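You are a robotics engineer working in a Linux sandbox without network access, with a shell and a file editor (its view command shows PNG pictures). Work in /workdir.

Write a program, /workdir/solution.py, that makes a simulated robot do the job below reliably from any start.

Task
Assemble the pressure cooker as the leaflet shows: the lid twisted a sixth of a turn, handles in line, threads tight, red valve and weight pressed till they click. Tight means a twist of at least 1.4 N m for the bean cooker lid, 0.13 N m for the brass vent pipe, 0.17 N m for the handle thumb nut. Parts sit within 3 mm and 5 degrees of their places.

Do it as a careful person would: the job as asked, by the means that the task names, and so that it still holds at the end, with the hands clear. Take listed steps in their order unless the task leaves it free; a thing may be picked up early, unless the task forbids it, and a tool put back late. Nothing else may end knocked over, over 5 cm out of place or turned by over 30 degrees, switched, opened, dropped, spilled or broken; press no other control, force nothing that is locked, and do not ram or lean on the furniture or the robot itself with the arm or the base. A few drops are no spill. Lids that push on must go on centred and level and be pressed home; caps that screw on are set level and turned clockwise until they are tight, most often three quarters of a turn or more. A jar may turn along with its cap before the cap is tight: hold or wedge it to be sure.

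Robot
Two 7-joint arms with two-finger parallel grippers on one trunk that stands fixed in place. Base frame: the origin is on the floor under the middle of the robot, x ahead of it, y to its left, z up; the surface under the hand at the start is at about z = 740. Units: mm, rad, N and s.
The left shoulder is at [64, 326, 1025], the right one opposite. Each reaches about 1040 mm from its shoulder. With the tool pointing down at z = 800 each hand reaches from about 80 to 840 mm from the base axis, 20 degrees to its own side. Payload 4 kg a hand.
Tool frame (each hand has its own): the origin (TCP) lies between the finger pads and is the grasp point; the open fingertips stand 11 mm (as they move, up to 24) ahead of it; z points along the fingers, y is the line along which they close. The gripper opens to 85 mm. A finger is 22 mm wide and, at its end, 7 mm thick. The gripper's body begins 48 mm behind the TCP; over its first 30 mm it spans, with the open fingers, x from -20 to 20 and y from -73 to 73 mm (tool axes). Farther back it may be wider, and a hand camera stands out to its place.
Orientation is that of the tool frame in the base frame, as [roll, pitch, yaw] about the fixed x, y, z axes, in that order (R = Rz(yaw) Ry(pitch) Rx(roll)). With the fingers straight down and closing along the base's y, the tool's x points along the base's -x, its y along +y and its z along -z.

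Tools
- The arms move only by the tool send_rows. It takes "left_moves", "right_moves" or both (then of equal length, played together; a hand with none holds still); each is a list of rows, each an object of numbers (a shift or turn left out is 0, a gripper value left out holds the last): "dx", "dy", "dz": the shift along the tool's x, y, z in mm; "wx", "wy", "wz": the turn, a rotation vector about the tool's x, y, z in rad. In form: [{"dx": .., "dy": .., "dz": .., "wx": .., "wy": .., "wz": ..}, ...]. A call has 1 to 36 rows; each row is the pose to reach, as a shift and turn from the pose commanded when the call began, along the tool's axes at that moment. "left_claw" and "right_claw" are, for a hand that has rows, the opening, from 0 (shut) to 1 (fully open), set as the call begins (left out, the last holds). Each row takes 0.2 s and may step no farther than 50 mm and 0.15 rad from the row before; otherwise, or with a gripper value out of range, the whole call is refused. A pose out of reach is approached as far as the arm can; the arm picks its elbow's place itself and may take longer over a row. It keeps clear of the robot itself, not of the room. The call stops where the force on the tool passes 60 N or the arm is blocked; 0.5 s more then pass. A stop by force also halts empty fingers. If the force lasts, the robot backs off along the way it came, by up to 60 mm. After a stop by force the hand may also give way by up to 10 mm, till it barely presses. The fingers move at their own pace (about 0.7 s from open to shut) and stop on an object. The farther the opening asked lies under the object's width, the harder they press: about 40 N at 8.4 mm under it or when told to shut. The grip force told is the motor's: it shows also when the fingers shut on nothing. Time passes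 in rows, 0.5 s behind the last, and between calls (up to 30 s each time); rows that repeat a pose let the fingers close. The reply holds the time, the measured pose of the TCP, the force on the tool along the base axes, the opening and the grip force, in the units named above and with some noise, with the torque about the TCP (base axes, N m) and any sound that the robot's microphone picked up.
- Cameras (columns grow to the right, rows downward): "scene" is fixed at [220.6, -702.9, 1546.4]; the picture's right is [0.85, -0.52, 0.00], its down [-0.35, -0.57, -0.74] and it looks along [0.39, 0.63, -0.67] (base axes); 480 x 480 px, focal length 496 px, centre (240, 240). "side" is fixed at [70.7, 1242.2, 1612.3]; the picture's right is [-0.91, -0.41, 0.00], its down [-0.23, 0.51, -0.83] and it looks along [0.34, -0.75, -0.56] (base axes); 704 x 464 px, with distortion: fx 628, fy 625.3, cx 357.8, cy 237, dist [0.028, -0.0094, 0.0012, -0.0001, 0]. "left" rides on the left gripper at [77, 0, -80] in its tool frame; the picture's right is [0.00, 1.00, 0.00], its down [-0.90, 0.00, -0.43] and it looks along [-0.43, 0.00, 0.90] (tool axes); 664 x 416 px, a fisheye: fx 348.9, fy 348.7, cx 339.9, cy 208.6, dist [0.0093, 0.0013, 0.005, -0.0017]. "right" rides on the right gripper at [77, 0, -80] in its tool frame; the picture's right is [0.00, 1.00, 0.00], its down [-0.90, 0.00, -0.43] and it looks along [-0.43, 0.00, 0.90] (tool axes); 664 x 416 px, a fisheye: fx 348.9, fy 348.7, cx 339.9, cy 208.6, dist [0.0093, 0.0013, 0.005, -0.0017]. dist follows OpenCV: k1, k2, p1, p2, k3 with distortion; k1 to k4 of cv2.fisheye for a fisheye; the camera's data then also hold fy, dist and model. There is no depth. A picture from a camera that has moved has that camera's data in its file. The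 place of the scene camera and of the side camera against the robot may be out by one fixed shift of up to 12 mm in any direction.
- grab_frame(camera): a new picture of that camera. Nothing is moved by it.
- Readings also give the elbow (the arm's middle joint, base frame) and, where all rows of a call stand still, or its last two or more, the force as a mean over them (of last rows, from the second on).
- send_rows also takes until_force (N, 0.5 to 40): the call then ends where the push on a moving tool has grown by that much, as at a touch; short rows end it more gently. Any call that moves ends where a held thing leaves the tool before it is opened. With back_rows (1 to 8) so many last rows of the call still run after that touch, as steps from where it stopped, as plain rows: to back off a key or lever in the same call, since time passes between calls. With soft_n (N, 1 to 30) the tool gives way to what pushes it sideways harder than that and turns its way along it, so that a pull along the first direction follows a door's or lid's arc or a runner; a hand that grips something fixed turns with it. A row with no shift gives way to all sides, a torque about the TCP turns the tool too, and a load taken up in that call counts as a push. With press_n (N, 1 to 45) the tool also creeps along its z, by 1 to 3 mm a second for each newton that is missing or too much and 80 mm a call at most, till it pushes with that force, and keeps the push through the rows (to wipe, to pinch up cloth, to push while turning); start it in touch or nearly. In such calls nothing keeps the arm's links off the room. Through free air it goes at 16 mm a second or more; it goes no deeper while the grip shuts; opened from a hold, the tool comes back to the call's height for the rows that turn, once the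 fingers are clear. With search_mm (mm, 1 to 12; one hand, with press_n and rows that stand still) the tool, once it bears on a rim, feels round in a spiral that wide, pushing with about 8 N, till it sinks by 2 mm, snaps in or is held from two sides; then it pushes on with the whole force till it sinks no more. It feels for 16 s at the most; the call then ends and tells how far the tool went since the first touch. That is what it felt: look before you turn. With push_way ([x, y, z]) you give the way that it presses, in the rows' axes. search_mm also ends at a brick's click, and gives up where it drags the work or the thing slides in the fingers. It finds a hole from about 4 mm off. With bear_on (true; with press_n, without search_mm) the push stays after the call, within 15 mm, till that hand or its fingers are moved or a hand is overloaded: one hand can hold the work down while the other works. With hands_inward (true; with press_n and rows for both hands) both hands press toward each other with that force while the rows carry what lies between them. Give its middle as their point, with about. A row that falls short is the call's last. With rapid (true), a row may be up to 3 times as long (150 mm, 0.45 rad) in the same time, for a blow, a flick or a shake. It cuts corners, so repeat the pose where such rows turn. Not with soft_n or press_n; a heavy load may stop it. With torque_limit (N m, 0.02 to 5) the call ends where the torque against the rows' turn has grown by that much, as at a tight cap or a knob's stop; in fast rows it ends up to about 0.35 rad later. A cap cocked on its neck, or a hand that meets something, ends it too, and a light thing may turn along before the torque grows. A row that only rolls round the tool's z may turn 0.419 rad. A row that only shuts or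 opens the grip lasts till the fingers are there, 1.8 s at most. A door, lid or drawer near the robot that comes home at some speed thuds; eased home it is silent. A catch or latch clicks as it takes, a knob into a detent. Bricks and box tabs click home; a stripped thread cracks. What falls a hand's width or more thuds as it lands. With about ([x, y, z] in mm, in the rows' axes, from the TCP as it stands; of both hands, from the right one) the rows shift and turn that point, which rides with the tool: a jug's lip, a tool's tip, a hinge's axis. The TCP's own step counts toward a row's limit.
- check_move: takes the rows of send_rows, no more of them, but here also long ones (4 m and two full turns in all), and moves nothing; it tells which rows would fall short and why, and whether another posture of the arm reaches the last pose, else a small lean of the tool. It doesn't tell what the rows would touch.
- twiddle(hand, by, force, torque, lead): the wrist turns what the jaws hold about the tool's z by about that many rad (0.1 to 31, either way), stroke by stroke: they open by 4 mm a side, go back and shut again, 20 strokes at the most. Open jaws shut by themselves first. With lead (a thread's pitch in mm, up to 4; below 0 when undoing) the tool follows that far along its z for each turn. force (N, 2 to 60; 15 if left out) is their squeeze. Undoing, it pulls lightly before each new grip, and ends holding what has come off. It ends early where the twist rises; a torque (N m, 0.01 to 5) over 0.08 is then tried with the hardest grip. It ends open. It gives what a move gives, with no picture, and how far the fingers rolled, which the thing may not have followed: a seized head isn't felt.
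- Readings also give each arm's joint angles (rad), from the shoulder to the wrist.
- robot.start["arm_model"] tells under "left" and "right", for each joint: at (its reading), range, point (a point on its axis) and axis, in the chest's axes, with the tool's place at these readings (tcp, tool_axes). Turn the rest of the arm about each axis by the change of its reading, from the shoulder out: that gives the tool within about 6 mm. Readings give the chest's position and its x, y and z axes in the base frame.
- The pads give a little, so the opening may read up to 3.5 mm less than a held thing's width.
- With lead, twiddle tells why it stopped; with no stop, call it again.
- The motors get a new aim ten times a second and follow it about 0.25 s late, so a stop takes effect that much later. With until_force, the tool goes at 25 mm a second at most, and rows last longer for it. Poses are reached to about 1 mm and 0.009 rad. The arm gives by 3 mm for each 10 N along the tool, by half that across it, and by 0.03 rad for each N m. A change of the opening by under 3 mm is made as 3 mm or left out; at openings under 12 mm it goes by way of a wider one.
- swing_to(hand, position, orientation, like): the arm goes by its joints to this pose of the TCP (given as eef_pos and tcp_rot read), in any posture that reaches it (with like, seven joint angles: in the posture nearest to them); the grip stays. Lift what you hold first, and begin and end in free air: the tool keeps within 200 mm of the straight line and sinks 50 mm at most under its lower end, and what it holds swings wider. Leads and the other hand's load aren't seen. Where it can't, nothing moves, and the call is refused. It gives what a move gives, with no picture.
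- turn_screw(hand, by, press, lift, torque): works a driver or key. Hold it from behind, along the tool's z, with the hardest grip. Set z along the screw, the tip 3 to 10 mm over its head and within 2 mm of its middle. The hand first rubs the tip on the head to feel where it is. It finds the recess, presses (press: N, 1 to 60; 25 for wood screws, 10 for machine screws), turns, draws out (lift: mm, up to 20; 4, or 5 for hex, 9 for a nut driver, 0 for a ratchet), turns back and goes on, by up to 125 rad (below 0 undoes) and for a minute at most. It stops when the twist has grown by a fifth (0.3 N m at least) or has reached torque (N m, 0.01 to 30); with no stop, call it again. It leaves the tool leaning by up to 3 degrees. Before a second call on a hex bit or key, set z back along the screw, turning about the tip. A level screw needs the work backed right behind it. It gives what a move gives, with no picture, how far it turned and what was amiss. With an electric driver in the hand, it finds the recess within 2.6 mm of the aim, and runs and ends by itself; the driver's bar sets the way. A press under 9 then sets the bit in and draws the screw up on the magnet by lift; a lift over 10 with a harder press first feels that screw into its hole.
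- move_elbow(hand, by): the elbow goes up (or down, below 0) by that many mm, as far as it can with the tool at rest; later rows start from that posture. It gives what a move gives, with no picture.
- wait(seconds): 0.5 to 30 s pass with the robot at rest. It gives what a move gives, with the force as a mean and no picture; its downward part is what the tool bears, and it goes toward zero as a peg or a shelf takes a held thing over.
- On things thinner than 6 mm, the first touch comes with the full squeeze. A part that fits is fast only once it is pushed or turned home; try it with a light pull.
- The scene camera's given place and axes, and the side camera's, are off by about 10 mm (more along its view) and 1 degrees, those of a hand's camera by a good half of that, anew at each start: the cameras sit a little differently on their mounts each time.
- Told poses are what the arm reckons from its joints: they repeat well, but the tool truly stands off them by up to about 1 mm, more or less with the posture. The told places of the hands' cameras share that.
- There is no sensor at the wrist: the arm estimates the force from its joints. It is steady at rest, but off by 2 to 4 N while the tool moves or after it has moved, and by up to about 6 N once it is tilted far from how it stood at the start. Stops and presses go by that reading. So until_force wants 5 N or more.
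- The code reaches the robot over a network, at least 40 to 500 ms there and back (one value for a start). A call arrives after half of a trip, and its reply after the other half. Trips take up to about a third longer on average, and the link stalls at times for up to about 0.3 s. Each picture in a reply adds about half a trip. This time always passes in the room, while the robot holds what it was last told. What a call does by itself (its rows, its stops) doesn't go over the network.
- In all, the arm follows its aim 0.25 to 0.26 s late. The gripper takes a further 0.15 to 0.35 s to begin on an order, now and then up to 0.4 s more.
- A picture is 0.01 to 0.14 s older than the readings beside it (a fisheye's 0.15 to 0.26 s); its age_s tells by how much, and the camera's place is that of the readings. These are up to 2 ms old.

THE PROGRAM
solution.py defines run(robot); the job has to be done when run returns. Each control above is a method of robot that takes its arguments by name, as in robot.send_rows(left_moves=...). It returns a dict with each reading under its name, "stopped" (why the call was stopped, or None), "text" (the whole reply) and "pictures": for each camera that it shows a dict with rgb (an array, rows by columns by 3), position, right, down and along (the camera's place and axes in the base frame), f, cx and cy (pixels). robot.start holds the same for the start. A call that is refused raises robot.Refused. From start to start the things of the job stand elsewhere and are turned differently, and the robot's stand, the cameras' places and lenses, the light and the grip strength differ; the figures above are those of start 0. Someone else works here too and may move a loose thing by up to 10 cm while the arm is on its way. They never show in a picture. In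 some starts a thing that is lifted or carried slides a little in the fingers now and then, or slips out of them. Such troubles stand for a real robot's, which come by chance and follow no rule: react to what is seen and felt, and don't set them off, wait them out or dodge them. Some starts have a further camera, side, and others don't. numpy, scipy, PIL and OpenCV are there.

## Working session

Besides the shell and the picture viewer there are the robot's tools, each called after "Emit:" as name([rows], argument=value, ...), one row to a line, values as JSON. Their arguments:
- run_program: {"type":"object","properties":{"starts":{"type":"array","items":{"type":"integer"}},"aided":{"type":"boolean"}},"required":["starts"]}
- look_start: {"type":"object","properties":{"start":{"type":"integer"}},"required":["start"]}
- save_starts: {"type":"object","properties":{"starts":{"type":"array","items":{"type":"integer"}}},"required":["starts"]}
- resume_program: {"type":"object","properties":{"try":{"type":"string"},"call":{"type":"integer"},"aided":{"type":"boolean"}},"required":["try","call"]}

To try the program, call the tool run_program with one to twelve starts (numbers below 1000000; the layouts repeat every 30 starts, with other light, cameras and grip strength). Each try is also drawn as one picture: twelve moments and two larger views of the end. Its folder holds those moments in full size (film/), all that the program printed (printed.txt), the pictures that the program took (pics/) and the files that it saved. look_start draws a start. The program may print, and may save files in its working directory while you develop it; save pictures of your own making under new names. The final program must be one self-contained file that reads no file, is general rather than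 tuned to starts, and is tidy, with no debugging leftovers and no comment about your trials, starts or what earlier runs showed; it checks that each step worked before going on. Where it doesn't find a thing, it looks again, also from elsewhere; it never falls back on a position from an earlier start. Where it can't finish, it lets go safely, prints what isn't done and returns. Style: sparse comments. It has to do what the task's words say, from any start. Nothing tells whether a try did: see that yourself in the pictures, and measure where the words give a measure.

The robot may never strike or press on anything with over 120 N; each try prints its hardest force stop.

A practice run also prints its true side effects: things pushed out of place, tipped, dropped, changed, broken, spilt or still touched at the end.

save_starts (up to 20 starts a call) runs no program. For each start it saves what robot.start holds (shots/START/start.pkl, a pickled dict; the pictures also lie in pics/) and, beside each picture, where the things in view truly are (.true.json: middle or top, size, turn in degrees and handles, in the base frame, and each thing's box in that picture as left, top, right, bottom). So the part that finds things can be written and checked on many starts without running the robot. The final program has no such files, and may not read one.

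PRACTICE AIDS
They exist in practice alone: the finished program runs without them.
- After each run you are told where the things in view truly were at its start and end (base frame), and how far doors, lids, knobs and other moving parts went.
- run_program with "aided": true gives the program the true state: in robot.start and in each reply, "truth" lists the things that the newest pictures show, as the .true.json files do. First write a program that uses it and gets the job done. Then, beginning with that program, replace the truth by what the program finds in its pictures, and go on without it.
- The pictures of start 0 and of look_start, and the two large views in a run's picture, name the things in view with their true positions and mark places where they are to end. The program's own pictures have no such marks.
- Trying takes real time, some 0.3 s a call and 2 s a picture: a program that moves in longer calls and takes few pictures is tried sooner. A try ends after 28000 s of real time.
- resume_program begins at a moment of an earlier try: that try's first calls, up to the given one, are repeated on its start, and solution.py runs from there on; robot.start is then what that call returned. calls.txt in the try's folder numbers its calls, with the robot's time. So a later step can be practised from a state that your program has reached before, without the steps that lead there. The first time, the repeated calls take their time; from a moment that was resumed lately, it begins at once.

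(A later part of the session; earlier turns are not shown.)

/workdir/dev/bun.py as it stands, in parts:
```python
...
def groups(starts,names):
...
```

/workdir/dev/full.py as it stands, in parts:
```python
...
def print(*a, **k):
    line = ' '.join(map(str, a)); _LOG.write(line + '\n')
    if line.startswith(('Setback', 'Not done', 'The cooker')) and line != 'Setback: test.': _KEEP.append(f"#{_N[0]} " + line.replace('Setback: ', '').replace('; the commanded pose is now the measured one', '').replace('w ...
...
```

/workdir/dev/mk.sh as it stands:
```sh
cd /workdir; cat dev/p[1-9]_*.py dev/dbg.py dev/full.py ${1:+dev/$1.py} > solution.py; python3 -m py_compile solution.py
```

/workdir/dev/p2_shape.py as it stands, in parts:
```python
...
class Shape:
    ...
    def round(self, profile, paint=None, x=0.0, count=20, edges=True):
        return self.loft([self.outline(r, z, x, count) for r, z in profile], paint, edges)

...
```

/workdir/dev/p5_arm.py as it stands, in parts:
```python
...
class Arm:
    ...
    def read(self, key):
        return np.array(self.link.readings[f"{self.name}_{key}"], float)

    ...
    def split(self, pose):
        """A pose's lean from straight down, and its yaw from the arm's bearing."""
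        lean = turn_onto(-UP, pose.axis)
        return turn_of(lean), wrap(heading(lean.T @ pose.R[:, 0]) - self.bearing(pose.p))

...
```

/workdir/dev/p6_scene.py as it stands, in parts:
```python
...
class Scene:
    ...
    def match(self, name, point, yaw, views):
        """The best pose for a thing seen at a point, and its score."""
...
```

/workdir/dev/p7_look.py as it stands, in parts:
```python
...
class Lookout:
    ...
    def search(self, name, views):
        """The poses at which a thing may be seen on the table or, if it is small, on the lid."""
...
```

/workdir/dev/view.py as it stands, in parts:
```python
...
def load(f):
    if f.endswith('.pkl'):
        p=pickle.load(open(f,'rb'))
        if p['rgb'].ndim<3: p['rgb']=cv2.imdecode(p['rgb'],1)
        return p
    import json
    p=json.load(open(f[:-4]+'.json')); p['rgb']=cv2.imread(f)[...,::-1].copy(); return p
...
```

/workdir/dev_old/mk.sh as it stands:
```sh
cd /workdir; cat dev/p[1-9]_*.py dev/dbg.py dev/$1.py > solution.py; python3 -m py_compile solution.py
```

Emit:
run_program(starts=[146,147,148,140], aided=true)

```text
start 146: the program ran to its end; ended at 1044 s after 476 calls; force stops 0; side effects: pc lid was dropped, not set down; pc handle was dropped, not set down; picture: runs/053_start146/film.png
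truly, at the start (base frame, mm): bean cooker pot middle [612.0, -44.0, 801.0], turned -90.0 degrees; cooker sealing ring middle [633.0, -357.0, 745.0], turned -99.0 degrees; cooker lid handle middle [439.0, 172.0, 749.0], turned -102.0 degrees; valve washer middle [449.0, -219.0, 759.0], turned -89.0 degrees; bean cooker lid middle [660.0, 352.0, 773.0], turned 169.0 degrees; handle thumb nut middle [430.0, -33.0, 746.0], turned 156.0 degrees; red safety valve middle [689.0, -357.0, 750.0], turned -153.0 degrees; brass vent pipe middle [612.0, -273.0, 759.0], turned 102.0 degrees; valve weight middle [561.0, -414.0, 766.0], turned -122.0 degrees; valve board middle [450.0, -274.0, 753.0], turned -89.0 degrees
truly, at the end (base frame, mm): bean cooker pot middle [587.0, -2.0, 801.0], turned -74.0 degrees; cooker sealing ring middle [568.0, 66.0, 862.0], turned -141.0 degrees; cooker lid handle middle [437.0, 15.0, 749.0], turned -29.0 degrees; valve washer middle [449.0, -219.0, 759.0], turned -89.0 degrees; bean cooker lid middle [576.0, 38.0, 888.0], turned -73.0 degrees; handle thumb nut middle [417.0, -34.0, 746.0], turned 173.0 degrees; red safety valve middle [689.0, -357.0, 750.0], turned -153.0 degrees; brass vent pipe middle [444.0, -649.0, 749.0], turned -150.0 degrees; valve weight middle [525.0, -525.0, 756.0], turned -142.0 degrees; valve board middle [450.0, -274.0, 753.0], turned -89.0 degrees
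#141 TEST drop ring [ 24. -62.  77.] -> [ 21. -65. 126.] tilt 11
#172 the right arm row 7 (right hand): the held thing left the tool.
#262 the left arm row 20 (left hand): the held thing left the tool.
#403 TEST drop handle [-105.  -49.  101.] -> [ -99. -165.   16.] tilt 4
#465 TEST drop handle [-28.  72.  90.] -> [-130.  -52.   10.] tilt 180
~~~~^^^^^^^^^^^^^^^^^^^^^^^^^^^^
  File "solution.py", line 1924, in g
    r = f(self, *a, **k)
  File "solution.py", line 1120, in examine
    views = self.inspect(arm, at(centre, point[2]), 70 if name in SMALL else 150)
  File "solution.py", line 1106, in inspect
    self.travel(arm, pose, None if arm.load else 85)
    ~~~~~~~~~~~^^^^^^^^^^^^^^^^^^^^^^^^^^^^^^^^^^^^^
  File "solution.py", line 1043, in travel
    arm.go(*stops, goal, opening=opening, step=30 if arm.load else 45)
            ^^^^^
UnboundLocalError: cannot access local variable 'stops' where it is not associated with a value

cpu 109 lid 1/-0/1 han 227/-151 nut 175/-168 val 495/-146 was 308/-139 pip 725/-168 wei 592/-174

start 147: the program ran to its end; ended at 3665 s after 1166 calls; force stops 0; side effects: pc lid on the floor; picture: runs/053_start147/film.png
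truly, at the start (base frame, mm): bean cooker pot middle [672.0, -84.0, 801.0], turned -86.0 degrees; cooker sealing ring middle [720.0, -430.0, 745.0], turned -79.0 degrees; cooker lid handle middle [508.0, 58.0, 749.0], turned -94.0 degrees; valve washer middle [491.0, -229.0, 759.0], turned -89.0 degrees; bean cooker lid middle [662.0, 293.0, 773.0], turned -180.0 degrees; handle thumb nut middle [528.0, -477.0, 746.0], turned -131.0 degrees; red safety valve middle [448.0, -8.0, 750.0], turned 76.0 degrees; brass vent pipe middle [706.0, -410.0, 749.0], turned -25.0 degrees; valve weight middle [766.0, -463.0, 756.0], turned 16.0 degrees; valve board middle [492.0, -284.0, 753.0], turned -89.0 degrees
truly, at the end (base frame, mm): bean cooker pot middle [595.0, -44.0, 801.0], turned -85.0 degrees; cooker sealing ring middle [590.0, 27.0, 862.0], turned -30.0 degrees; cooker lid handle middle [555.0, 405.0, 749.0], turned 30.0 degrees; valve washer middle [491.0, -229.0, 759.0], turned -89.0 degrees; bean cooker lid middle [312.0, 146.0, 26.0], turned -69.0 degrees; handle thumb nut middle [528.0, -477.0, 746.0], turned -131.0 degrees; red safety valve middle [495.0, -585.0, 750.0], turned -129.0 degrees; brass vent pipe middle [706.0, -410.0, 749.0], turned -25.0 degrees; valve weight middle [766.0, -463.0, 756.0], turned 16.0 degrees; valve board middle [492.0, -284.0, 753.0], turned -89.0 degrees
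#162 TEST drop ring [ 19. -37.  80.] -> [ 18. -40. 128.] tilt 0
#233 TEST drop lid [-124.  -14.   46.] -> [-277.  119. -714.] tilt 159
#366 the lid was not found.
#504 the lid was not found.
#630 the lid was not found.
#762 the lid was not found.
#900 the lid was not found.
#1026 the lid was not found.
#1158 the lid was not found.
#1166 Not done: the lid, the handle, the nut, the valve, the washer, the pipe, the weight, taking the hands away.
cpu 1327 lid 322/-862/16 han 309/711 nut 613/694 val 837/716 was 444/723 pip 710/694 wei 788/688

start 148: the program ran to its end; ended at 2914 s after 1096 calls; force stops 0; side effects: pc plug on the floor; picture: runs/053_start148/film.png
truly, at the start (base frame, mm): bean cooker pot middle [641.0, 3.0, 801.0], turned -89.0 degrees; cooker sealing ring middle [662.0, -308.0, 745.0], turned -89.0 degrees; cooker lid handle middle [443.0, 227.0, 749.0], turned -62.0 degrees; valve washer middle [465.0, -145.0, 759.0], turned -90.0 degrees; bean cooker lid middle [634.0, 402.0, 773.0], turned 96.0 degrees; handle thumb nut middle [553.0, -381.0, 746.0], turned -29.0 degrees; red safety valve middle [410.0, -191.0, 750.0], turned 163.0 degrees; brass vent pipe middle [736.0, -304.0, 749.0], turned -54.0 degrees; valve weight middle [606.0, -263.0, 756.0], turned -5.0 degrees; valve board middle [465.0, -200.0, 753.0], turned -90.0 degrees
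truly, at the end (base frame, mm): bean cooker pot middle [558.0, -6.0, 801.0], turned -85.0 degrees; cooker sealing ring middle [552.0, 64.0, 862.0], turned -75.0 degrees; cooker lid handle middle [436.0, -191.0, 765.0], turned 23.0 degrees; valve washer middle [452.0, -159.0, 751.0], turned -112.0 degrees; bean cooker lid middle [555.0, 36.0, 888.0], turned -85.0 degrees; handle thumb nut middle [553.0, -381.0, 746.0], turned -29.0 degrees; red safety valve middle [18.0, -1099.0, 10.0], turned 40.0 degrees; brass vent pipe middle [736.0, -304.0, 749.0], turned -54.0 degrees; valve weight middle [606.0, -263.0, 756.0], turned -5.0 degrees; valve board middle [464.0, -200.0, 753.0], turned -90.0 degrees
#107 TEST drop ring [ -19. -125.   78.] -> [ -25. -130.  120.] tilt 8
#218 TEST drop lid [60. 52. 58.] -> [127.  67.  98.] tilt 61
#409 TEST drop handle [-47. -22.  63.] -> [-130. -233.   18.] tilt 12
#472 TEST drop handle [-23. -47.  75.] -> [-116. -256.   26.] tilt 90
#619 the handle was not found.
#727 the handle was not found.
#824 the handle was not found.
#939 the handle was not found.
#1053 the handle was not found.
#1089 the right arm fell short.
#1096 Not done: the handle, the nut, the valve, the washer, the pipe, the weight, taking the hands away.
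cpu 838 lid 1/-0/0 han 286/-135 nut 371/-168 val 1329/-886 was 245/-147 pip 412/-168 wei 332/-174

start 140: the program ran to its end; ended at 2763 s after 954 calls; force stops 0; side effects: pc gasket was dropped, not set down; pc handle was dropped, not set down; picture: runs/053_start140/film.png
truly, at the start (base frame, mm): bean cooker pot middle [652.0, -18.0, 801.0], turned -89.0 degrees; cooker sealing ring middle [654.0, -430.0, 745.0], turned -95.0 degrees; cooker lid handle middle [472.0, 19.0, 749.0], turned -74.0 degrees; valve washer middle [453.0, -290.0, 759.0], turned -95.0 degrees; bean cooker lid middle [658.0, 378.0, 773.0], turned 58.0 degrees; handle thumb nut middle [712.0, -355.0, 756.0], turned 32.0 degrees; red safety valve middle [444.0, -122.0, 750.0], turned 83.0 degrees; brass vent pipe middle [450.0, -413.0, 759.0], turned -87.0 degrees; valve weight middle [540.0, -372.0, 756.0], turned -82.0 degrees; valve board middle [448.0, -345.0, 753.0], turned -95.0 degrees
truly, at the end (base frame, mm): bean cooker pot middle [583.0, -30.0, 801.0], turned -88.0 degrees; cooker sealing ring middle [581.0, 40.0, 862.0], turned 45.0 degrees; cooker lid handle middle [584.0, -111.0, 900.0], turned -89.0 degrees; valve washer middle [580.0, 42.0, 899.0], turned -73.0 degrees; bean cooker lid middle [581.0, 12.0, 888.0], turned -88.0 degrees; handle thumb nut middle [583.0, -34.0, 915.0], turned 104.0 degrees; red safety valve middle [579.0, 96.0, 897.0], turned 102.0 degrees; brass vent pipe middle [580.0, 41.0, 918.0], turned 31.0 degrees; valve weight middle [580.0, 41.0, 930.0], turned -43.0 degrees; valve board middle [448.0, -345.0, 753.0], turned -95.0 degrees
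#149 TEST drop ring [ 96. -29.  85.] -> [ 87. -24.  88.] tilt 61
#259 TEST drop lid [ 33. -40.  90.] -> [ 78. -70. 148.] tilt 10
#412 TEST drop handle [-70. -59. 104.] -> [ -65. -198.   10.] tilt 0
#432 no grip on the handle was found.
#498 TEST drop handle [10. 40. 94.] -> [154. -63.  10.] tilt 180
#518 no grip on the handle was found.
#954 The cooker is assembled.
cpu 255 lid 1/-0/0 han 1/0 nut 0/1 val 1/0 was 1/1 pip 0/1 wei 0/0
```

```bash
cd /workdir; W=230 dev/L 053 146 160 180; echo ...; W=230 dev/L 053 146 250 300 | grep -v "look\|swin"
```

```text
  #160 368.2 send r {'claw': 1.0} p[594.2,1.1,1019.3] F[-0.5,-1.0,0.1] M[0.13,-0.02,0.1] g85.2/0.0 
  #161 look right
  #162 372.5 send r {'claw': 1.0} p[594.7,0.8,1020.3] F[-0.5,-0.1,0.1] M[0.24,-0.1,0.0] g85.2/0.0 
  #163 look right
  #164 376.9 send r {'claw': 1.0} p[594.6,0.5,1020.4] F[2.0,1.0,-1.2] M[0.2,0.36,0.07] g85.2/0.0 
  #165 look right
   examine ring: [593.9   2.4 860.7] yaw 44.4 tilt 10.8 err [-0.1  1.4  0.7] 96.4 [#165 t376.9]
  #166 383.6 send r {'claw': 0.31} p[528.3,-72.0,922.6] F[0.1,-2.2,-1.7] M[0.65,0.09,-0.09] g26.1/0.1 
  #167 look right
  #168 385.5 send r  p[530.2,-71.2,902.6] F[0.0,-2.1,0.6] M[0.51,-0.04,0.12] g26.1/0.0 
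  #169 388.0 send r {'until_force': 9} p[531.5,-69.3,877.7] F[1.1,0.0,-0.2] M[0.09,0.2,0.35] g26.1/0.1 
  #170 389.4 send r {'claw': 0.0} p[531.3,-69.1,878.1] F[0.7,-0.1,0.1] M[0.13,0.28,0.37] g9.9/30.5 
  #171 390.5 send r  p[531.3,-69.1,878.1] F[0.6,0.1,0.3] M[0.17,0.32,0.4] g9.9/30.8 
   grip ring right [531.4 -69.3 877.3] yaw -45.2 tilt 173.0 w10 o26 final False gap 9.9 held [ -5.1 -93.   25.7] yaw -90.0 tilt 175.4 [#171 t390.5]
  #172 392.4 send r  p[529.3,-71.8,922.0] F[0.2,-0.5,-0.5] M[0.04,-0.02,0.12] g0.0/24.0 row 7: the held thing left the tool; the commanded pose is now the measured one
Setback: the right arm was stopped: row 7: the held thing left the tool; the commanded pose is now the measured one.
== recover  [#172 t392.4]
  #173 393.4 send l  p[430.0,460.0,1079.7] F[1.1,0.6,-0.5] M[-0.22,0.16,-0.04] g85.2/0.0 
  #174 394.5 send r  p[529.0,-71.9,921.9] F[0.6,-0.8,-0.9] M[0.19,0.1,0.17] g0.0/24.7 
  #175 395.9 send r {'claw': 0.35} p[529.0,-71.8,921.9] F[0.6,-0.7,-0.9] M[0.19,0.1,0.17] g30.0/0.1 
  #176 397.0 send r  p[529.0,-71.9,921.9] F[0.5,-0.7,-1.1] M[0.18,0.09,0.17] g30.0/0.0 
  #177 399.2 send r  p[528.6,-72.0,982.2] F[0.1,0.1,0.3] M[0.09,-0.04,-0.26] g30.0/0.2 
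  #178 402.7 send r  p[430.2,-460.2,1079.6] F[0.3,-1.9,-1.1] M[0.48,0.06,-0.03] g30.0/0.0 
  #179 403.6 swin r  p[430.3,-460.1,1079.6] F[0.2,-1.8,-1.1] M[0.46,0.04,-0.03] g30.0/0.0 
== seal  [#179 t403.6]
  #180 409.6 send r {'claw': 1.0} p[574.5,-48.3,1028.7] F[0.6,0.3,0.2] M[0.07,0.01,0.17] g85.2/0.0 
...
  #251 566.3 send l {'claw': 1.0} p[660.0,346.8,904.8] F[1.3,0.5,-0.6] M[-0.01,0.19,-0.09] g85.2/0.0 
  #253 570.6 send l {'claw': 1.0} p[660.0,346.9,904.5] F[0.6,0.0,-0.3] M[0.06,0.16,0.0] g85.2/0.1 
   examine lid: [688.8 346.8 740.3] yaw 169.4 tilt 0.0 err [0.3 0.4 0.3] 0.4 [#254 t570.6]
  #255 577.1 send l {'claw': 0.27} p[689.4,347.0,852.2] F[0.3,1.3,0.6] M[-0.21,0.01,0.02] g22.8/0.0 
  #257 578.9 send l  p[688.5,346.9,833.1] F[0.8,1.0,0.2] M[-0.1,0.13,0.02] g22.8/0.0 
  #258 581.4 send l {'until_force': 9} p[688.5,346.0,807.7] F[0.1,-0.3,0.4] M[0.0,0.09,0.09] g22.8/0.0 
  #259 582.6 send l {'claw': 0.0} p[688.5,346.3,807.8] F[0.8,0.1,0.7] M[0.03,0.04,0.17] g7.2/31.0 
  #260 583.7 send l  p[688.5,346.3,807.8] F[0.8,0.1,0.7] M[0.09,0.07,0.14] g7.2/31.1 
   grip lid left [688.8 346.8 807.9] yaw 4.4 tilt 180.0 w7.2 o23.2 final True gap 7.2 held [ 0.3  0.  67.4] yaw -165.0 tilt 179.9 [#260 t583.7]
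  #261 585.8 send l  p[688.9,346.7,852.9] F[0.7,-1.2,-4.1] M[0.11,0.17,-0.06] g7.2/31.1 
  #262 590.5 send l  p[613.3,197.9,996.0] F[1.4,0.3,-0.4] M[0.07,0.27,0.03] g0.0/24.8 row 20: the held thing left the tool; the commanded pose is now the measured one
Setback: the left arm was stopped: row 20: the held thing left the tool; the commanded pose is now the measured one.
== recover  [#262 t590.5]
  #263 591.6 send l  p[613.3,197.9,995.9] F[1.4,0.2,-0.4] M[0.07,0.27,0.03] g0.0/25.0 
  #264 592.9 send l {'claw': 0.35} p[613.3,198.0,995.9] F[1.5,0.2,-0.4] M[0.08,0.28,0.03] g30.0/0.0 
  #265 593.9 send l  p[613.3,198.0,995.9] F[1.5,0.2,-0.4] M[0.09,0.27,0.03] g30.0/0.2 
  #266 596.4 send l  p[613.0,197.9,1055.7] F[0.1,-0.4,0.4] M[0.02,0.11,-0.03] g30.0/0.0 
  #267 597.4 send r  p[429.8,-459.8,1080.0] F[-0.2,0.0,0.0] M[0.2,-0.08,0.13] g85.2/0.0 
  #268 601.9 send l  p[430.4,459.8,1079.9] F[1.9,-0.9,0.6] M[0.26,0.22,-0.12] g30.0/0.1 
== close  [#269 t603.1]
== set_lid  [#269 t603.1]
  #270 608.4 send l {'claw': 1.0} p[558.5,46.2,1019.6] F[1.4,0.6,-0.3] M[-0.05,0.18,-0.05] g85.2/0.2 
  #271 610.1 send l {'claw': 1.0} p[573.7,-1.3,1012.3] F[1.8,-0.3,0.4] M[0.07,0.28,0.07] g85.2/0.0 
  #273 614.4 send l {'claw': 1.0} p[574.4,-2.2,1012.4] F[1.4,0.1,-0.9] M[0.1,0.2,-0.05] g85.2/0.1 
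  #275 618.8 send l {'claw': 1.0} p[574.6,-1.8,1012.5] F[0.4,0.4,-1.3] M[-0.08,-0.08,0.02] g85.2/0.1 
   examine pot: [573.6  64.9 740.4] yaw -75.1 tilt 0.3 err [ 0.1 -0.2  0.9] -0.1 [#276 t618.8]
  #277 622.7 send l {'claw': 1.0} p[613.8,224.6,1031.1] F[1.5,-0.7,0.7] M[0.03,0.22,-0.05] g85.2/0.1 
  #279 627.0 send l {'claw': 1.0} p[613.8,224.5,1031.6] F[0.8,0.4,0.2] M[0.02,0.06,-0.11] g85.2/0.1 
  #281 631.4 send l {'claw': 1.0} p[614.0,224.5,1031.5] F[1.8,1.4,0.1] M[-0.19,0.19,-0.03] g85.2/0.1 
   examine lid: NONE leads ['[615.3 205.3 814.7] yaw 74.4 tilt 37.3', '[615.3 205.3 814.7] yaw 74.4 tilt 37.3', '[490.   41.4 819.6] yaw 36.5 tilt 47.5', '[463.2  87.8 809.1] yaw 65.9 tilt 45.8'] guess [613.7 197.6 866.3] yaw 73.4
  #283 643.4 send l {'claw': 1.0} p[616.7,236.8,976.7] F[1.5,1.0,0.4] M[0.02,0.15,-0.17] g85.2/0.1 
  #285 647.8 send l {'claw': 1.0} p[617.7,237.4,976.8] F[1.0,-0.4,-0.3] M[0.04,0.05,-0.07] g85.2/0.0 
  #287 652.1 send l {'claw': 1.0} p[617.9,237.5,976.9] F[0.6,-0.6,-0.2] M[0.07,0.03,0.01] g85.2/0.0 
   examine lid: [615.2 205.4 815.1] yaw 74.5 tilt 37.4 err [ -4.3 -13.6  25.1] -0.5 [#288 t652.1]
  #289 660.6 send l {'claw': 0.27} p[627.3,243.2,915.7] F[0.7,0.3,1.6] M[0.13,0.24,-0.11] g22.8/0.1 
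  #291 662.5 send l  p[625.8,242.4,895.2] F[0.6,-0.3,1.3] M[0.14,0.06,-0.03] g22.8/0.1 
  #292 664.9 send l {'until_force': 9} p[626.1,242.7,870.3] F[0.3,0.4,1.5] M[0.15,0.09,0.04] g22.8/0.2 
  #293 666.2 send l {'claw': 0.0} p[626.2,242.7,870.4] F[0.7,-0.3,0.7] M[0.06,0.08,-0.02] g7.5/30.7 
  #294 667.2 send l  p[626.2,242.7,870.4] F[0.6,-0.3,1.0] M[0.06,0.09,-0.01] g7.5/31.1 
   grip lid left [626.1 242.7 870.3] yaw 74.4 tilt 150.0 w7.2 o23.2 final False gap 7.5 held [-5.5  0.  67.3] yaw 0.1 tilt 173.0 [#294 t667.2]
  #295 669.3 send l  p[626.4,242.9,915.6] F[1.4,-0.5,-2.1] M[0.31,0.25,-0.21] g7.5/30.8 
== put left [#295 t669.3]
  #296 675.0 send l  p[597.1,315.2,932.3] F[0.6,0.0,-3.3] M[0.16,0.06,-0.06] g7.5/31.3 
  #297 676.6 send l  p[597.1,314.3,842.0] F[1.2,0.2,-3.2] M[0.09,0.27,-0.06] g7.5/30.6 
  #298 678.2 send l  p[597.6,315.7,822.3] F[0.3,0.6,-2.5] M[0.04,0.03,0.09] g7.5/31.2 
  #299 681.1 send l {'until_force': 5} p[597.8,315.2,807.7] F[1.5,0.1,-1.8] M[0.06,0.2,0.01] g7.5/30.5 row 9: FORCE; 
  #300 682.3 send l {'claw': 0.25} p[598.0,315.3,807.9] F[1.6,0.8,0.9] M[-0.08,0.12,0.05] g20.7/0.0 
```

```bash
cd /workdir; ls runs/053_start146 | grep -v pkl; cat runs/053_start146/printed.txt | tail -3; python3 - <<'E'
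import glob,re
for d in sorted(glob.glob('/workdir/runs/03[6-9]_*')+glob.glob('/workdir/runs/04[0-9]_*')+glob.glob('/workdir/runs/05*')):
    try: L=open(d+'/log.txt').read().split('\n')
    except: continue
    g=None
    for l in L:
        m=re.match(r'   grip (\w+) (\w+) \[([^]]*)\].*#(\d+) t([\d.]+)',l)
        if m: g=m
        if 'left the tool' in l and l.startswith('  #') and g and 'claw' not in l:
            p=[float(x) for x in re.search(r'p\[([^]]*)\]',l)[1].split(',')]; q=[float(x) for x in g[3].split()]; n,t=re.match(r'  #(\d+) ([\d.]+)',l).groups()
            print(d[-12:],g[1],'calls',int(n)-int(g[4]),'dt',round(float(t)-float(g[5])),'up',round(p[2]-q[2]),'along',round(((p[0]-q[0])**2+(p[1]-q[1])**2)**.5), re.search('heard.*',l)[0][:60] if 'heard' in l else '')
E
```

```text
calls.txt
film
film.png
log.txt
pics
printed.txt
solution.py
UnboundLocalError: cannot access local variable 'stops' where it is not associated with a value

cpu 109 lid 1/-0/1 han 227/-151 nut 175/-168 val 495/-146 was 308/-139 pip 725/-168 wei 592/-174
s/042_start4 pipe calls 2 dt 5 up 206 along 189 heard: thud | stops so far: 1 | stopped in row 13 (right han
s/046_start0 valve calls 2 dt 6 up 52 along 10 
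s/046_start0 valve calls 3 dt 8 up 33 along 18 
s/046_start1 lid calls 2 dt 3 up 130 along 16 
s/046_start1 pipe calls 2 dt 5 up 205 along 154 heard: thud | stopped in row 12 (right hand): the held thing
s/046_start1 weight calls 2 dt 4 up 176 along 95 heard: thud | stopped in row 8 (right hand): the held thing 
s/046_start1 weight calls 1 dt 2 up 45 along 1 
/046_start10 lid calls 53 dt 102 up 111 along 527 
/046_start11 lid calls 51 dt 92 up 114 along 291 
/046_start12 weight calls 2 dt 5 up 174 along 134 heard: thud | stopped in row 9 (right hand): the held thing 
/046_start13 valve calls 9 dt 28 up 137 along 320 heard: thud | stopped in row 5 (left hand): the held thing l
/046_start13 valve calls 1 dt 2 up 45 along 0 
s/046_start5 ring calls 2 dt 4 up 111 along 109 
s/046_start5 lid calls 1 dt 1 up 38 along 1 
s/046_start5 nut calls 2 dt 4 up 159 along 0 heard: thud | stopped in row 5 (right hand): the held thing 
s/046_start6 lid calls 53 dt 109 up 115 along 356 
s/046_start6 handle calls 1 dt 2 up 45 along 0 
s/046_start6 pipe calls 3 dt 9 up 53 along 15 
s/046_start6 weight calls 122 dt 288 up 260 along 117 heard: thud | stopped in row 4 (right hand): the held thing 
s/046_start9 lid calls 52 dt 107 up 115 along 484 
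/049_start16 handle calls 2 dt 3 up 152 along 1 
/049_start17 nut calls 2 dt 6 up 166 along 389 heard: thud | stopped in row 16 (left hand): the held thing 
/049_start22 pipe calls 1 dt 1 up 40 along 7 
051_start122 ring calls 8 dt 22 up 196 along 405 
051_start124 pipe calls 2 dt 6 up 56 along 34 
051_start125 lid calls 2 dt 6 up 185 along 137 heard: thud | stopped in row 13 (left hand): the held thing 
051_start125 handle calls 1 dt 2 up 45 along 1 
051_start125 weight calls 2 dt 4 up 58 along 3 
051_start126 handle calls 1 dt 1 up 40 along 1 
051_start127 pipe calls 2 dt 6 up 225 along 160 heard: thud | stopped in row 12 (right hand): the held thing
051_start127 weight calls 1 dt 2 up 46 along 0 
051_start128 handle calls 1 dt 2 up 46 along 1 
051_start128 pipe calls 2 dt 5 up 166 along 0 
053_start146 ring calls 1 dt 2 up 45 along 3 
053_start146 lid calls 2 dt 7 up 188 along 167 
```

```bash
cd /workdir; W=200 dev/L 053 146 300 402 | grep -v "look\|swin" | grep "==\|heard\|grip\|load\|feel\|closed\|examine\|claw': 0.[1-9]" | cut -c1-190; grep -c . runs/053_start146/calls.txt; sed -n '262,264p' runs/053_start146/calls.txt | cut -c1-200; grep -h heard runs/053_start1{40,46,48}/log.txt | cut -c1-30,100-220 | grep -v "snap\|click" | head -20
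```

```text
  #300 682.3 send l {'claw': 0.25} p[598.0,315.3,807.9] F[1.6,0.8,0.9] M[-0.08,0.12,0.05] g20.7/0.0 
   examine lid: [600.6 315.2 740.5] yaw -0.1 tilt 0.0 err [-0.4  0.2  0.5] -0.1 [#308 t699.2]
  #309 706.0 send l {'claw': 0.27} p[600.5,314.7,853.1] F[0.9,-0.1,0.8] M[0.09,0.2,0.07] g22.8/0.0 
   grip lid left [600.6 315.2 808.1] yaw -0.1 tilt 180.0 w7.2 o23.2 final True gap 7.5 held [ 0.1  0.  67.9] yaw -0.2 tilt 179.8 [#314 t712.9]
   load [ 0.3  0.  67.3] yaw 0.0 tilt 179.9 err [-0.4  0.   0.8] -0.2 [#317 t719.2]
   feel -> 1.4 [#321 t726.1]
  #322 727.3 send l {'claw': 0.29} p[572.9,65.9,925.3] F[1.9,-0.5,0.9] M[0.07,0.29,0.01] g24.9/0.1 
   examine lid: [573.1  65.8 857.1] yaw -14.9 tilt 0.0 err [0.1 0.3 0.1] 0.1 [#330 t743.8]
   closed 60.2 pot err [ 0.4 -0.   0.3] -0.1
== twist_lid  [#330 t743.8]
  #334 758.5 send r {'claw': 0.6} p[628.4,-147.9,898.2] F[-0.3,-2.0,-2.6] M[0.62,-0.19,-0.09] g51.3/0.0 
  #340 771.0 send l {'claw': 0.51} p[642.5,47.0,964.3] F[0.6,0.6,0.8] M[-0.03,0.18,0.02] g42.9/0.0 
  #362 809.8 send l {'claw': 0.68} p[577.1,-6.7,903.6] F[2.3,-1.1,1.0] M[0.19,0.28,0.05] g57.9/0.0 
  #364 812.9 send r {'claw': 0.61} p[629.9,-148.7,844.1] F[-0.1,1.0,1.4] M[0.0,0.1,0.06] g52.8/0.1 
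   examine lid: [567.2  66.4 855.6] yaw -73.1 tilt 0.0 err [-0.3  0.7  0.6] -0.1 [#375 t835.1]
   closed 0.4 pot err [-1.   0.   0.4] 0.5
== mount handle [#375 t835.1]
== insert handle [#375 t835.1]
   examine handle: [455.4 247.4 739.7] yaw -102.3 tilt 0.0 err [ 0.5  0.5 -0.3] -0.3 [#381 t849.3]
  #382 853.0 send l {'claw': 0.54} p[448.4,217.9,810.7] F[2.7,-0.1,0.8] M[0.03,0.29,-0.06] g45.9/0.0 
   grip handle left [449.  218.  765.9] yaw -102.3 tilt 180.0 w29.8 o45.8 final True gap 30.0 held [-29.9   0.   26.5] yaw -0.1 tilt 179.7 [#387 t859.8]
   load [-29.7  -0.   25.7] yaw -0.0 tilt 179.6 err [-0.4  0.7  0.6] 0.6 [#389 t861.8]
   examine lid: [567.   66.6 855.5] yaw -73.0 tilt 0.0 err [-0.5  0.8  0.5] -0.0 [#395 t875.4]
  #398 885.0 send l {'claw': 0.65} p[492.4,-83.0,1018.0] F[1.1,0.2,0.7] M[0.07,0.18,0.03] g55.2/0.1 heard: thud
== recover  [#403 t890.4]
476
262 590.5 s send_rows
263 591.6 s send_rows
264 592.9 s send_rows
  #407 1064.8 send l {'left_clg55.2/0.0 heard: thud
  #398 885.0 send l {'left_cla2/0.1 heard: thud
  #405 955.6 send l  p[513.4,-
```

```bash
cd /workdir; cat > dev/e6.py <<'E'

def _run(robot):
    robot.wait(seconds=5)
E
sh dev/mk.sh e6; W=250 dev/L 053 140 | sed -n '/TEST drop handle/,/mount nut/p' | grep -v "miss\|== rec\|== mount\|== insert\|test\."; python3 - <<'E'
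import pickle,glob
f=sorted(glob.glob('/workdir/runs/053_start140/v*.pkl'))[-1]; print(pickle.load(open(f,'rb'))['truth']['handle'])
E
W=330 dev/L 053 148 1086 1089 | grep -v look
```

```text
Setback: TEST drop handle [-70. -59. 104.] -> [ -65. -198.   10.] tilt 0
   examine handle: NONE leads ['[505.9 -94.  739.3] yaw -84.6 tilt 0.4', '[505.9 -94.  739.4] yaw -84.6 tilt 0.5', '[505.9 -94.  739.6] yaw -84.7 tilt 0.5', '[ 521.6 -260.5  739.8] yaw 95.4 tilt 0.3'] guess [ 512.7 -104.8  891.8] yaw -87.8 tilt 0.0 t
   examine handle: [505.9 -94.  739.5] yaw -84.6 tilt 0.0 err [-1.4 -0.2 -0.5] 0.4 [#432 t1127.2]
Setback: no grip on the handle was found.
== place_pot  [#440 t1159.8]
   plan_pot [592.9  41.7 740. ] yaw -87.8 tilt 0.0 []
   examine lid: [579.1  28.7 855.1] yaw -87.7 tilt 0.0 err [-0.9 -0.3  0.1] 0.3 [#447 t1178.3]
   grip lid right [582.  -43.2 907.8] yaw 92.3 tilt 180.0 w21 o37 final False gap 22.0 held [72.  -0.  52.5] yaw 180.0 tilt 179.9 [#454 t1198.1]
   examine lid: [591.9  41.3 856.2] yaw -87.7 tilt 0.1 err [-0.1  0.4  1.2] 0.3 [#467 t1230.1]
   plan_pot [591.9  41.3 740. ] yaw -87.7 tilt 0.0 []
   examine handle: [506.2 -94.1 739.9] yaw -84.6 tilt 0.0 err [-1.2 -0.3 -0.1] 0.4 [#476 t1256.6]
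   grip handle right [ 509.  -124.   766.1] yaw -84.6 tilt 180.0 w29.8 o45.8 final True gap 30.0 held [-29.6   0.   26. ] yaw -0.1 tilt 179.8 [#482 t1269.1]
   load [-29.4   0.   25.6] yaw 0.0 tilt 179.8 err [-1.2  0.3  0.1] 0.3 [#484 t1271.4]
   examine lid: [591.1  41.4 854.9] yaw -87.8 tilt 0.1 err [-0.9  0.4 -0.1] 0.2 [#490 t1286.3]
Setback: TEST drop handle [10. 40. 94.] -> [154. -63.  10.] tilt 180
   examine handle: NONE leads ['[785.6  44.5 738.7] yaw -119.5 tilt 1.8', '[785.6  44.5 738.6] yaw -119.5 tilt 1.8', '[785.6  44.5 738.6] yaw -119.5 tilt 1.8', '[780.5  35.6 738.7] yaw -119.3 tilt 2.0'] guess [604.7   7.9 920.7] yaw -87.7 tilt 0.0 tr
   examine handle: [784.   44.9 740.5] yaw -119.3 tilt 0.0 err [0.9 0.  0.5] -0.3 [#518 t1361.4]
Setback: no grip on the handle was found.
== place_pot  [#526 t1386.0]
   plan_pot [578.1  41.4 740. ] yaw -87.8 tilt 0.0 []
   examine lid: [591.4  41.5 855.1] yaw -87.8 tilt 0.1 err [-0.6  0.5  0.1] 0.2 [#533 t1404.0]
   grip lid right [594.3 -30.4 908. ] yaw 92.2 tilt 180.0 w21 o37 final False gap 22.0 held [72.2 -0.1 52.8] yaw -179.9 tilt 179.9 [#540 t1423.5]
   examine lid: [580.4  40.5 856.2] yaw -88.3 tilt 0.2 err [0.4 0.5 1.2] -0.3 [#553 t1454.3]
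   plan_pot [580.4  40.5 740. ] yaw -88.3 tilt 0.0 []
   examine handle: [783.3  45.  739.3] yaw -119.2 tilt 0.0 err [ 0.2  0.1 -0.7] -0.2 [#562 t1487.5]
   grip handle right [718.6 -70.6 764.9] yaw 60.8 tilt 140.0 w29.8 o45.8 final False gap 30.0 held [ 85.  -0. 105.] yaw -179.7 tilt 140.0 [#569 t1511.2]
   load [ 85.2  -0.2 105.3] yaw 179.9 tilt 139.9 err [-1.1  0.9 -0.3] 0.1 [#571 t1513.6]
== put right [#571 t1513.6]
   examine handle: [ 683.  -233.6  739.5] yaw -119.8 tilt 0.0 err [-1.3  0.1 -0.5] 0.2 [#583 t1547.2]
   grip handle right [ 668.1 -259.7  765.7] yaw 60.2 tilt 180.0 w29.8 o45.8 final True gap 30.0 held [30.4 -0.  26.1] yaw 179.9 tilt 179.9 [#590 t1564.9]
   load [30.1 -0.  26. ] yaw 180.0 tilt 179.4 err [-0.8 -0.  -0.4] 0.1 [#592 t1567.3]
   examine lid: [579.3  40.6 855.1] yaw -88.3 tilt 0.2 err [-0.7  0.6  0.1] -0.3 [#598 t1583.0]
   load [30.  0. 26.] yaw -179.9 tilt 179.5 err [-0.5  0.  -0.2] -0.4 [#601 t1593.1]
   feel -> 0.1 [#606 t1606.1]
   examine lid: [579.1  40.4 855.2] yaw -88.3 tilt 0.2 err [-0.9  0.5  0.2] -0.3 [#615 t1625.0]
{'name': 'cooker lid handle', 'centre': [584.0, -111.0, 900.0], 'size': [187.0, 30.0, 18.0], 'yaw': -89.0, 'tilt': 180, 'foot_top_z': [891.0, 909.0]}
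  #1087 2892.6 send r {'claw': 1.0} p[175.6,-368.8,973.7] F[-0.7,0.1,-0.5] M[0.16,-0.22,-0.05] g85.0/0.0 right hand out of reach,approached as far as the arm can: row 12 (row 12: the arm would meet the robot's body; short by 0.0 mm and 0.052 rad)
   examine handle: NONE leads [] guess [ 172.6 -445.3  720.5] yaw 90.0 tilt 17.5 true c[436.0, -191.0, 765.0] s[187.0, 30.0, 18.0] yaw 23.0 [#1088 t2892.6]
  #1089 2900.6 send r {'claw': 1.0} p[477.4,-272.1,902.2] F[-2.2,-1.7,-1.4] M[0.42,-0.45,-0.12] g85.0/0.2 
Setback: the right arm fell short.
== recover  [#1089 t2900.6]
```

Emit:
resume_program(try="053_start146", call=262, aided=true)

```text
start 146: the program ran to its end; ended at 596 s after 1 calls; force stops 0; side effects: none; picture: runs/054_start146/film.png
truly, at the start (base frame, mm): bean cooker pot middle [612.0, -44.0, 801.0], turned -90.0 degrees; cooker sealing ring middle [633.0, -357.0, 745.0], turned -99.0 degrees; cooker lid handle middle [439.0, 172.0, 749.0], turned -102.0 degrees; valve washer middle [449.0, -219.0, 759.0], turned -89.0 degrees; bean cooker lid middle [660.0, 352.0, 773.0], turned 169.0 degrees; handle thumb nut middle [430.0, -33.0, 746.0], turned 156.0 degrees; red safety valve middle [689.0, -357.0, 750.0], turned -153.0 degrees; brass vent pipe middle [612.0, -273.0, 759.0], turned 102.0 degrees; valve weight middle [561.0, -414.0, 766.0], turned -122.0 degrees; valve board middle [450.0, -274.0, 753.0], turned -89.0 degrees
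truly, at the end (base frame, mm): bean cooker pot middle [592.0, -4.0, 801.0], turned -75.0 degrees; cooker sealing ring middle [574.0, 64.0, 862.0], turned -143.0 degrees; cooker lid handle middle [439.0, 172.0, 749.0], turned -102.0 degrees; valve washer middle [449.0, -219.0, 759.0], turned -89.0 degrees; bean cooker lid middle [627.0, 247.0, 823.0], turned 75.0 degrees; handle thumb nut middle [430.0, -33.0, 746.0], turned 156.0 degrees; red safety valve middle [689.0, -357.0, 750.0], turned -153.0 degrees; brass vent pipe middle [444.0, -649.0, 749.0], turned -150.0 degrees; valve weight middle [525.0, -525.0, 756.0], turned -142.0 degrees; valve board middle [450.0, -274.0, 753.0], turned -89.0 degrees

cpu 0
```

Emit:
resume_program(try="053_start146", call=302, aided=true)

```text
start 146: the program ran to its end; ended at 691 s after 1 calls; force stops 0; side effects: none; picture: runs/055_start146/film.png
truly, at the start (base frame, mm): bean cooker pot middle [612.0, -44.0, 801.0], turned -90.0 degrees; cooker sealing ring middle [633.0, -357.0, 745.0], turned -99.0 degrees; cooker lid handle middle [439.0, 172.0, 749.0], turned -102.0 degrees; valve washer middle [449.0, -219.0, 759.0], turned -89.0 degrees; bean cooker lid middle [660.0, 352.0, 773.0], turned 169.0 degrees; handle thumb nut middle [430.0, -33.0, 746.0], turned 156.0 degrees; red safety valve middle [689.0, -357.0, 750.0], turned -153.0 degrees; brass vent pipe middle [612.0, -273.0, 759.0], turned 102.0 degrees; valve weight middle [561.0, -414.0, 766.0], turned -122.0 degrees; valve board middle [450.0, -274.0, 753.0], turned -89.0 degrees
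truly, at the end (base frame, mm): bean cooker pot middle [592.0, -4.0, 801.0], turned -75.0 degrees; cooker sealing ring middle [574.0, 64.0, 862.0], turned -143.0 degrees; cooker lid handle middle [439.0, 172.0, 749.0], turned -102.0 degrees; valve washer middle [449.0, -219.0, 759.0], turned -89.0 degrees; bean cooker lid middle [629.0, 314.0, 773.0], turned -3.0 degrees; handle thumb nut middle [430.0, -33.0, 746.0], turned 156.0 degrees; red safety valve middle [689.0, -357.0, 750.0], turned -153.0 degrees; brass vent pipe middle [444.0, -649.0, 749.0], turned -150.0 degrees; valve weight middle [525.0, -525.0, 756.0], turned -142.0 degrees; valve board middle [450.0, -274.0, 753.0], turned -89.0 degrees

cpu 0
```

```bash
cd /workdir; ls dev; wc -l dev/p*.py; cat dev/mk.sh; cat dev/p7_look.py
```

```text
L
bun.py
bundle.pkl
c1.py
c2.py
c3.py
c4.py
cam.py
d1.py
data.py
dbg.py
e1.py
e2.py
e3.py
e4.py
e5.py
e5b.py
e6.py
e6b.py
e7.py
e7b.py
e8.py
e8b.py
e9.py
e_drop.py
fitdev.py
full.py
g1.py
g2.py
g3.py
g4.py
kin.py
kin_c.py
layouts.pkl
leaf.py
lib.py
maps.py
mk.sh
mot.py
mounts.pkl
old046
old049
old051
p1_geom.py
p2_shape.py
p3_view.py
p4_models.py
p5_arm.py
p6_scene.py
p7_look.py
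p8_handle.py
p9_job.py
res.py
sub.py
t1.py
t_cache.py
t_close.py
t_home.py
t_perch.py
t_plan.py
t_ring.py
t_ring2.py
t_sim.py
t_still.py
t_survey.py
t_trim.py
t_x.py
t_y.py
tab.py
view.py
x0.py
  106 dev/p1_geom.py
  113 dev/p2_shape.py
  235 dev/p3_view.py
  166 dev/p4_models.py
  192 dev/p5_arm.py
  208 dev/p6_scene.py
  135 dev/p7_look.py
  306 dev/p8_handle.py
  412 dev/p9_job.py
 1873 total
cd /workdir; cat dev/p[1-9]_*.py dev/dbg.py dev/full.py ${1:+dev/$1.py} > solution.py; python3 -m py_compile solution.py


# ---------------------------------------------------------------- moving about and looking

SWEEP = {"left": ((640, 520), (480, 330), (640, 150)), "right": ((480, -60), (640, -240), (480, -400), (620, -560))}


class Lookout:
    def __init__(self, robot):
        self.link = Link(robot)
        self.left, self.right = self.arms = Arm(self.link, "left"), Arm(self.link, "right")
        self.scene, self.table, self.views, self.dropped = Scene(), None, [], set()

    def travel(self, arm, goal, opening=None, alone=True):
        """Moves over the things to a pose in free air."""
        if alone:
            self.park(self.right if arm is self.left else self.left)
        obstacles, gap = Obstacles(self.scene.points()), max(arm.gap, opening or 0)
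        for height in np.arange(min(arm.aim.p[2], goal.p[2]), 1085, 20):
            stops = raised(arm, arm.aim, height), raised(arm, goal, height)
            if all(obstacles.room(pose, gap, arm.load, TABLE + 20) > 20 for pose in [stops[0], *arm.route(*stops, 25)]):
                break
        arm.go(*stops, goal, opening=opening, step=30 if arm.load else 45)

    def park(self, arm):
        if norm(arm.aim.p - arm.home.p) > 5:
            self.travel(arm, arm.home, alone=False)
            arm.swing(arm.home)

    def sweep(self, twist=0.0):
        """Looks over the whole table; with a twist, from other places."""
        views = {}
        for arm in self.arms:
            for x, y in SWEEP[arm.name]:
                pose = hand([x - 100 * abs(twist), y - 150 * twist, 1060], twist, 25 * DEG)
                self.travel(arm, pose, None if arm.load else 85)
                views[arm.look()] = arm
        return views

    def search(self, name, views):
        """The poses at which a thing may be seen on the table or, if it is small, on the lid."""
        scene, kind = self.scene, KINDS[name]
        area, on_pot = table_area(views, 245) + [[-12], [12]], TABLE + LID_Z + kind.middle[2]
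        found = [] if name == "lid" and "pot" in scene.joined else scene.find(name, views, area)
        if name == "lid" and "ring" in scene.joined:
            found += scene.find(name, views, area, height=on_pot)
        if name == "washer" and "board" in scene.poses:
            pose, score = scene.match(name, scene.poses["board"](PEG), 0, views)
            found.append((pose, 2 * score))
        if name in SMALL and "pot" in scene.joined and "lid" in scene.poses:
            lid = scene.poses["lid"]
            studs = lid([[x, 0, 45] for x in (0, SOCKET_X, STUD_X, PIN_X)])
            found += [t for t in scene.find(name, views, around(lid.p, 100), 4, lid.p[2] + 38)
                      if nearest([middle(name, t[0])], studs) > 16]
        if name in self.dropped and scene.host in scene.poses:
            found += scene.find_fallen(name, views, scene.poses[scene.host]([50, 0, 0]))
        return ranked(found, 0.4 * kind.least)

    def survey(self):
        """Finds all things, and on the way how the cameras sit."""
        for arm in self.arms:
            arm.swing(arm.home)
        for arm in self.arms:
            if not (arm.calibrate() or arm.calibrate()):
                raise Trouble(f"the {arm.name} camera does not show the fingers")
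        views = self.sweep()
        self.table, self.scene.leaflet = table_area(views), leaflet_foot(views)
        for name, kind in KINDS.items():
            for view, arm in views.items():
                view.camera = view.tool @ arm.mount
            found = self.search(name, list(views))
            sure = found and found[0][1] > max(1.2 * kind.least, 1.6 * max([t[1] for t in found[1:]], default=0))
            if sure:
                self.scene.poses[name] = found[0][0]
            if not sure or name in ("lid", "ring"):
                self.locate(name, {"lid": self.left, "ring": self.right}.get(name), leads=[t[0] for t in found])

    def inspect(self, arm, point, distance):
        """Views a point from three sides."""
        obstacles, views = Obstacles(self.scene.points()), []
        yaws = np.array([-90, 0, 90]) * DEG * (1 if arm.split(arm.aim)[1] < 0 else -1)
        for yaw in yaws + arm.bearing(point):
            for extra, lean in itertools.product((0, 25, 55, 90, 130, 180), (0, 8, 16, 24, 32, 40)):
                pose = leaning(arm, point, yaw, lean * DEG, distance + extra)
                if arm.reaches(pose) and obstacles.room(pose, arm.gap if arm.load else 85, arm.load) > 21:
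                    self.travel(arm, pose, None if arm.load else 85)
                    views.append(arm.look())
                    break
        return views

    def examine(self, name, guess, arm, spot):
        """Looks closely where a thing should be. Gives its pose or None, and other places where it may be."""
        scene, kind = self.scene, KINDS[name]
        scene.poses[name], cloud = guess, guess(scene.shapes[name].cloud)
        point, centre = middle(name, guess), (cloud.min(0) + cloud.max(0)) / 2
        arm = arm or min(self.arms, key=lambda a: a.span(point))
        if spot is not None:
            views = self.inspect(arm, guess(spot), 45)
        else:
            views = self.inspect(arm, at(centre, point[2]), 70 if name in SMALL else 150)
        del scene.poses[name]
        if len(views) < 2:
            return None, []
        if name in SMALL:
            found = [scene.settle(name, guess, views), *scene.find(name, views, around(point, 18), 2, point[2])]
        else:
            slack = FREE if guess.tilt > 2 * DEG else FLAT
            found = [scene.rate(name, guess, views, slack), scene.align(name, guess, views, slack)]
            found = [scene.settle(name, pose, views) for pose, _ in found] if scene.is_bulky(name) else found
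        pose, score = max(found, key=lambda t: t[1])
        if score > kind.least and scene.holds_still(name, pose, views):
            if not arm.trimmed and name in ("lid", "ring"):
                pose = fit(SHAPES[name], pose, views, FLAT, (6, 4, 2, 2), lean=0.005)[0]
                arm.mount, arm.trimmed = views[0].tool.inv @ views[0].camera, True
            self.views = views
            return pose, []
        found = scene.find(name, views[-2:], around(point, 130), 4, None if name in SMALL else point[2])
        return None, [pose for pose, _ in ranked(found + scene.find_fallen(name, views, point), 0.6 * kind.least)]

    def locate(self, name, arm=None, spot=None, leads=None):
        """Finds a thing exactly: where it was, else near there, else anywhere on the table."""
        leads = leads or [pose for other, pose in self.scene.poses.items() if other == name]
        for twist in (0.45, -0.45, None):
            tried = []
            while leads and len(tried) < 6:
                tried.append(leads.pop(0))
                pose, more = self.examine(name, tried[-1], arm, spot)
                if pose:
                    self.scene.poses[name] = pose
                    return pose
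                leads = [p for p in more if sum(norm(p.p - t.p) < 12 for t in tried) < 2][:2] + leads
            if twist:
                leads = [pose for pose, _ in self.search(name, list(self.sweep(twist)))]
                arm = arm if arm and arm.load else None
        raise Trouble(f"the {name} was not found")
```

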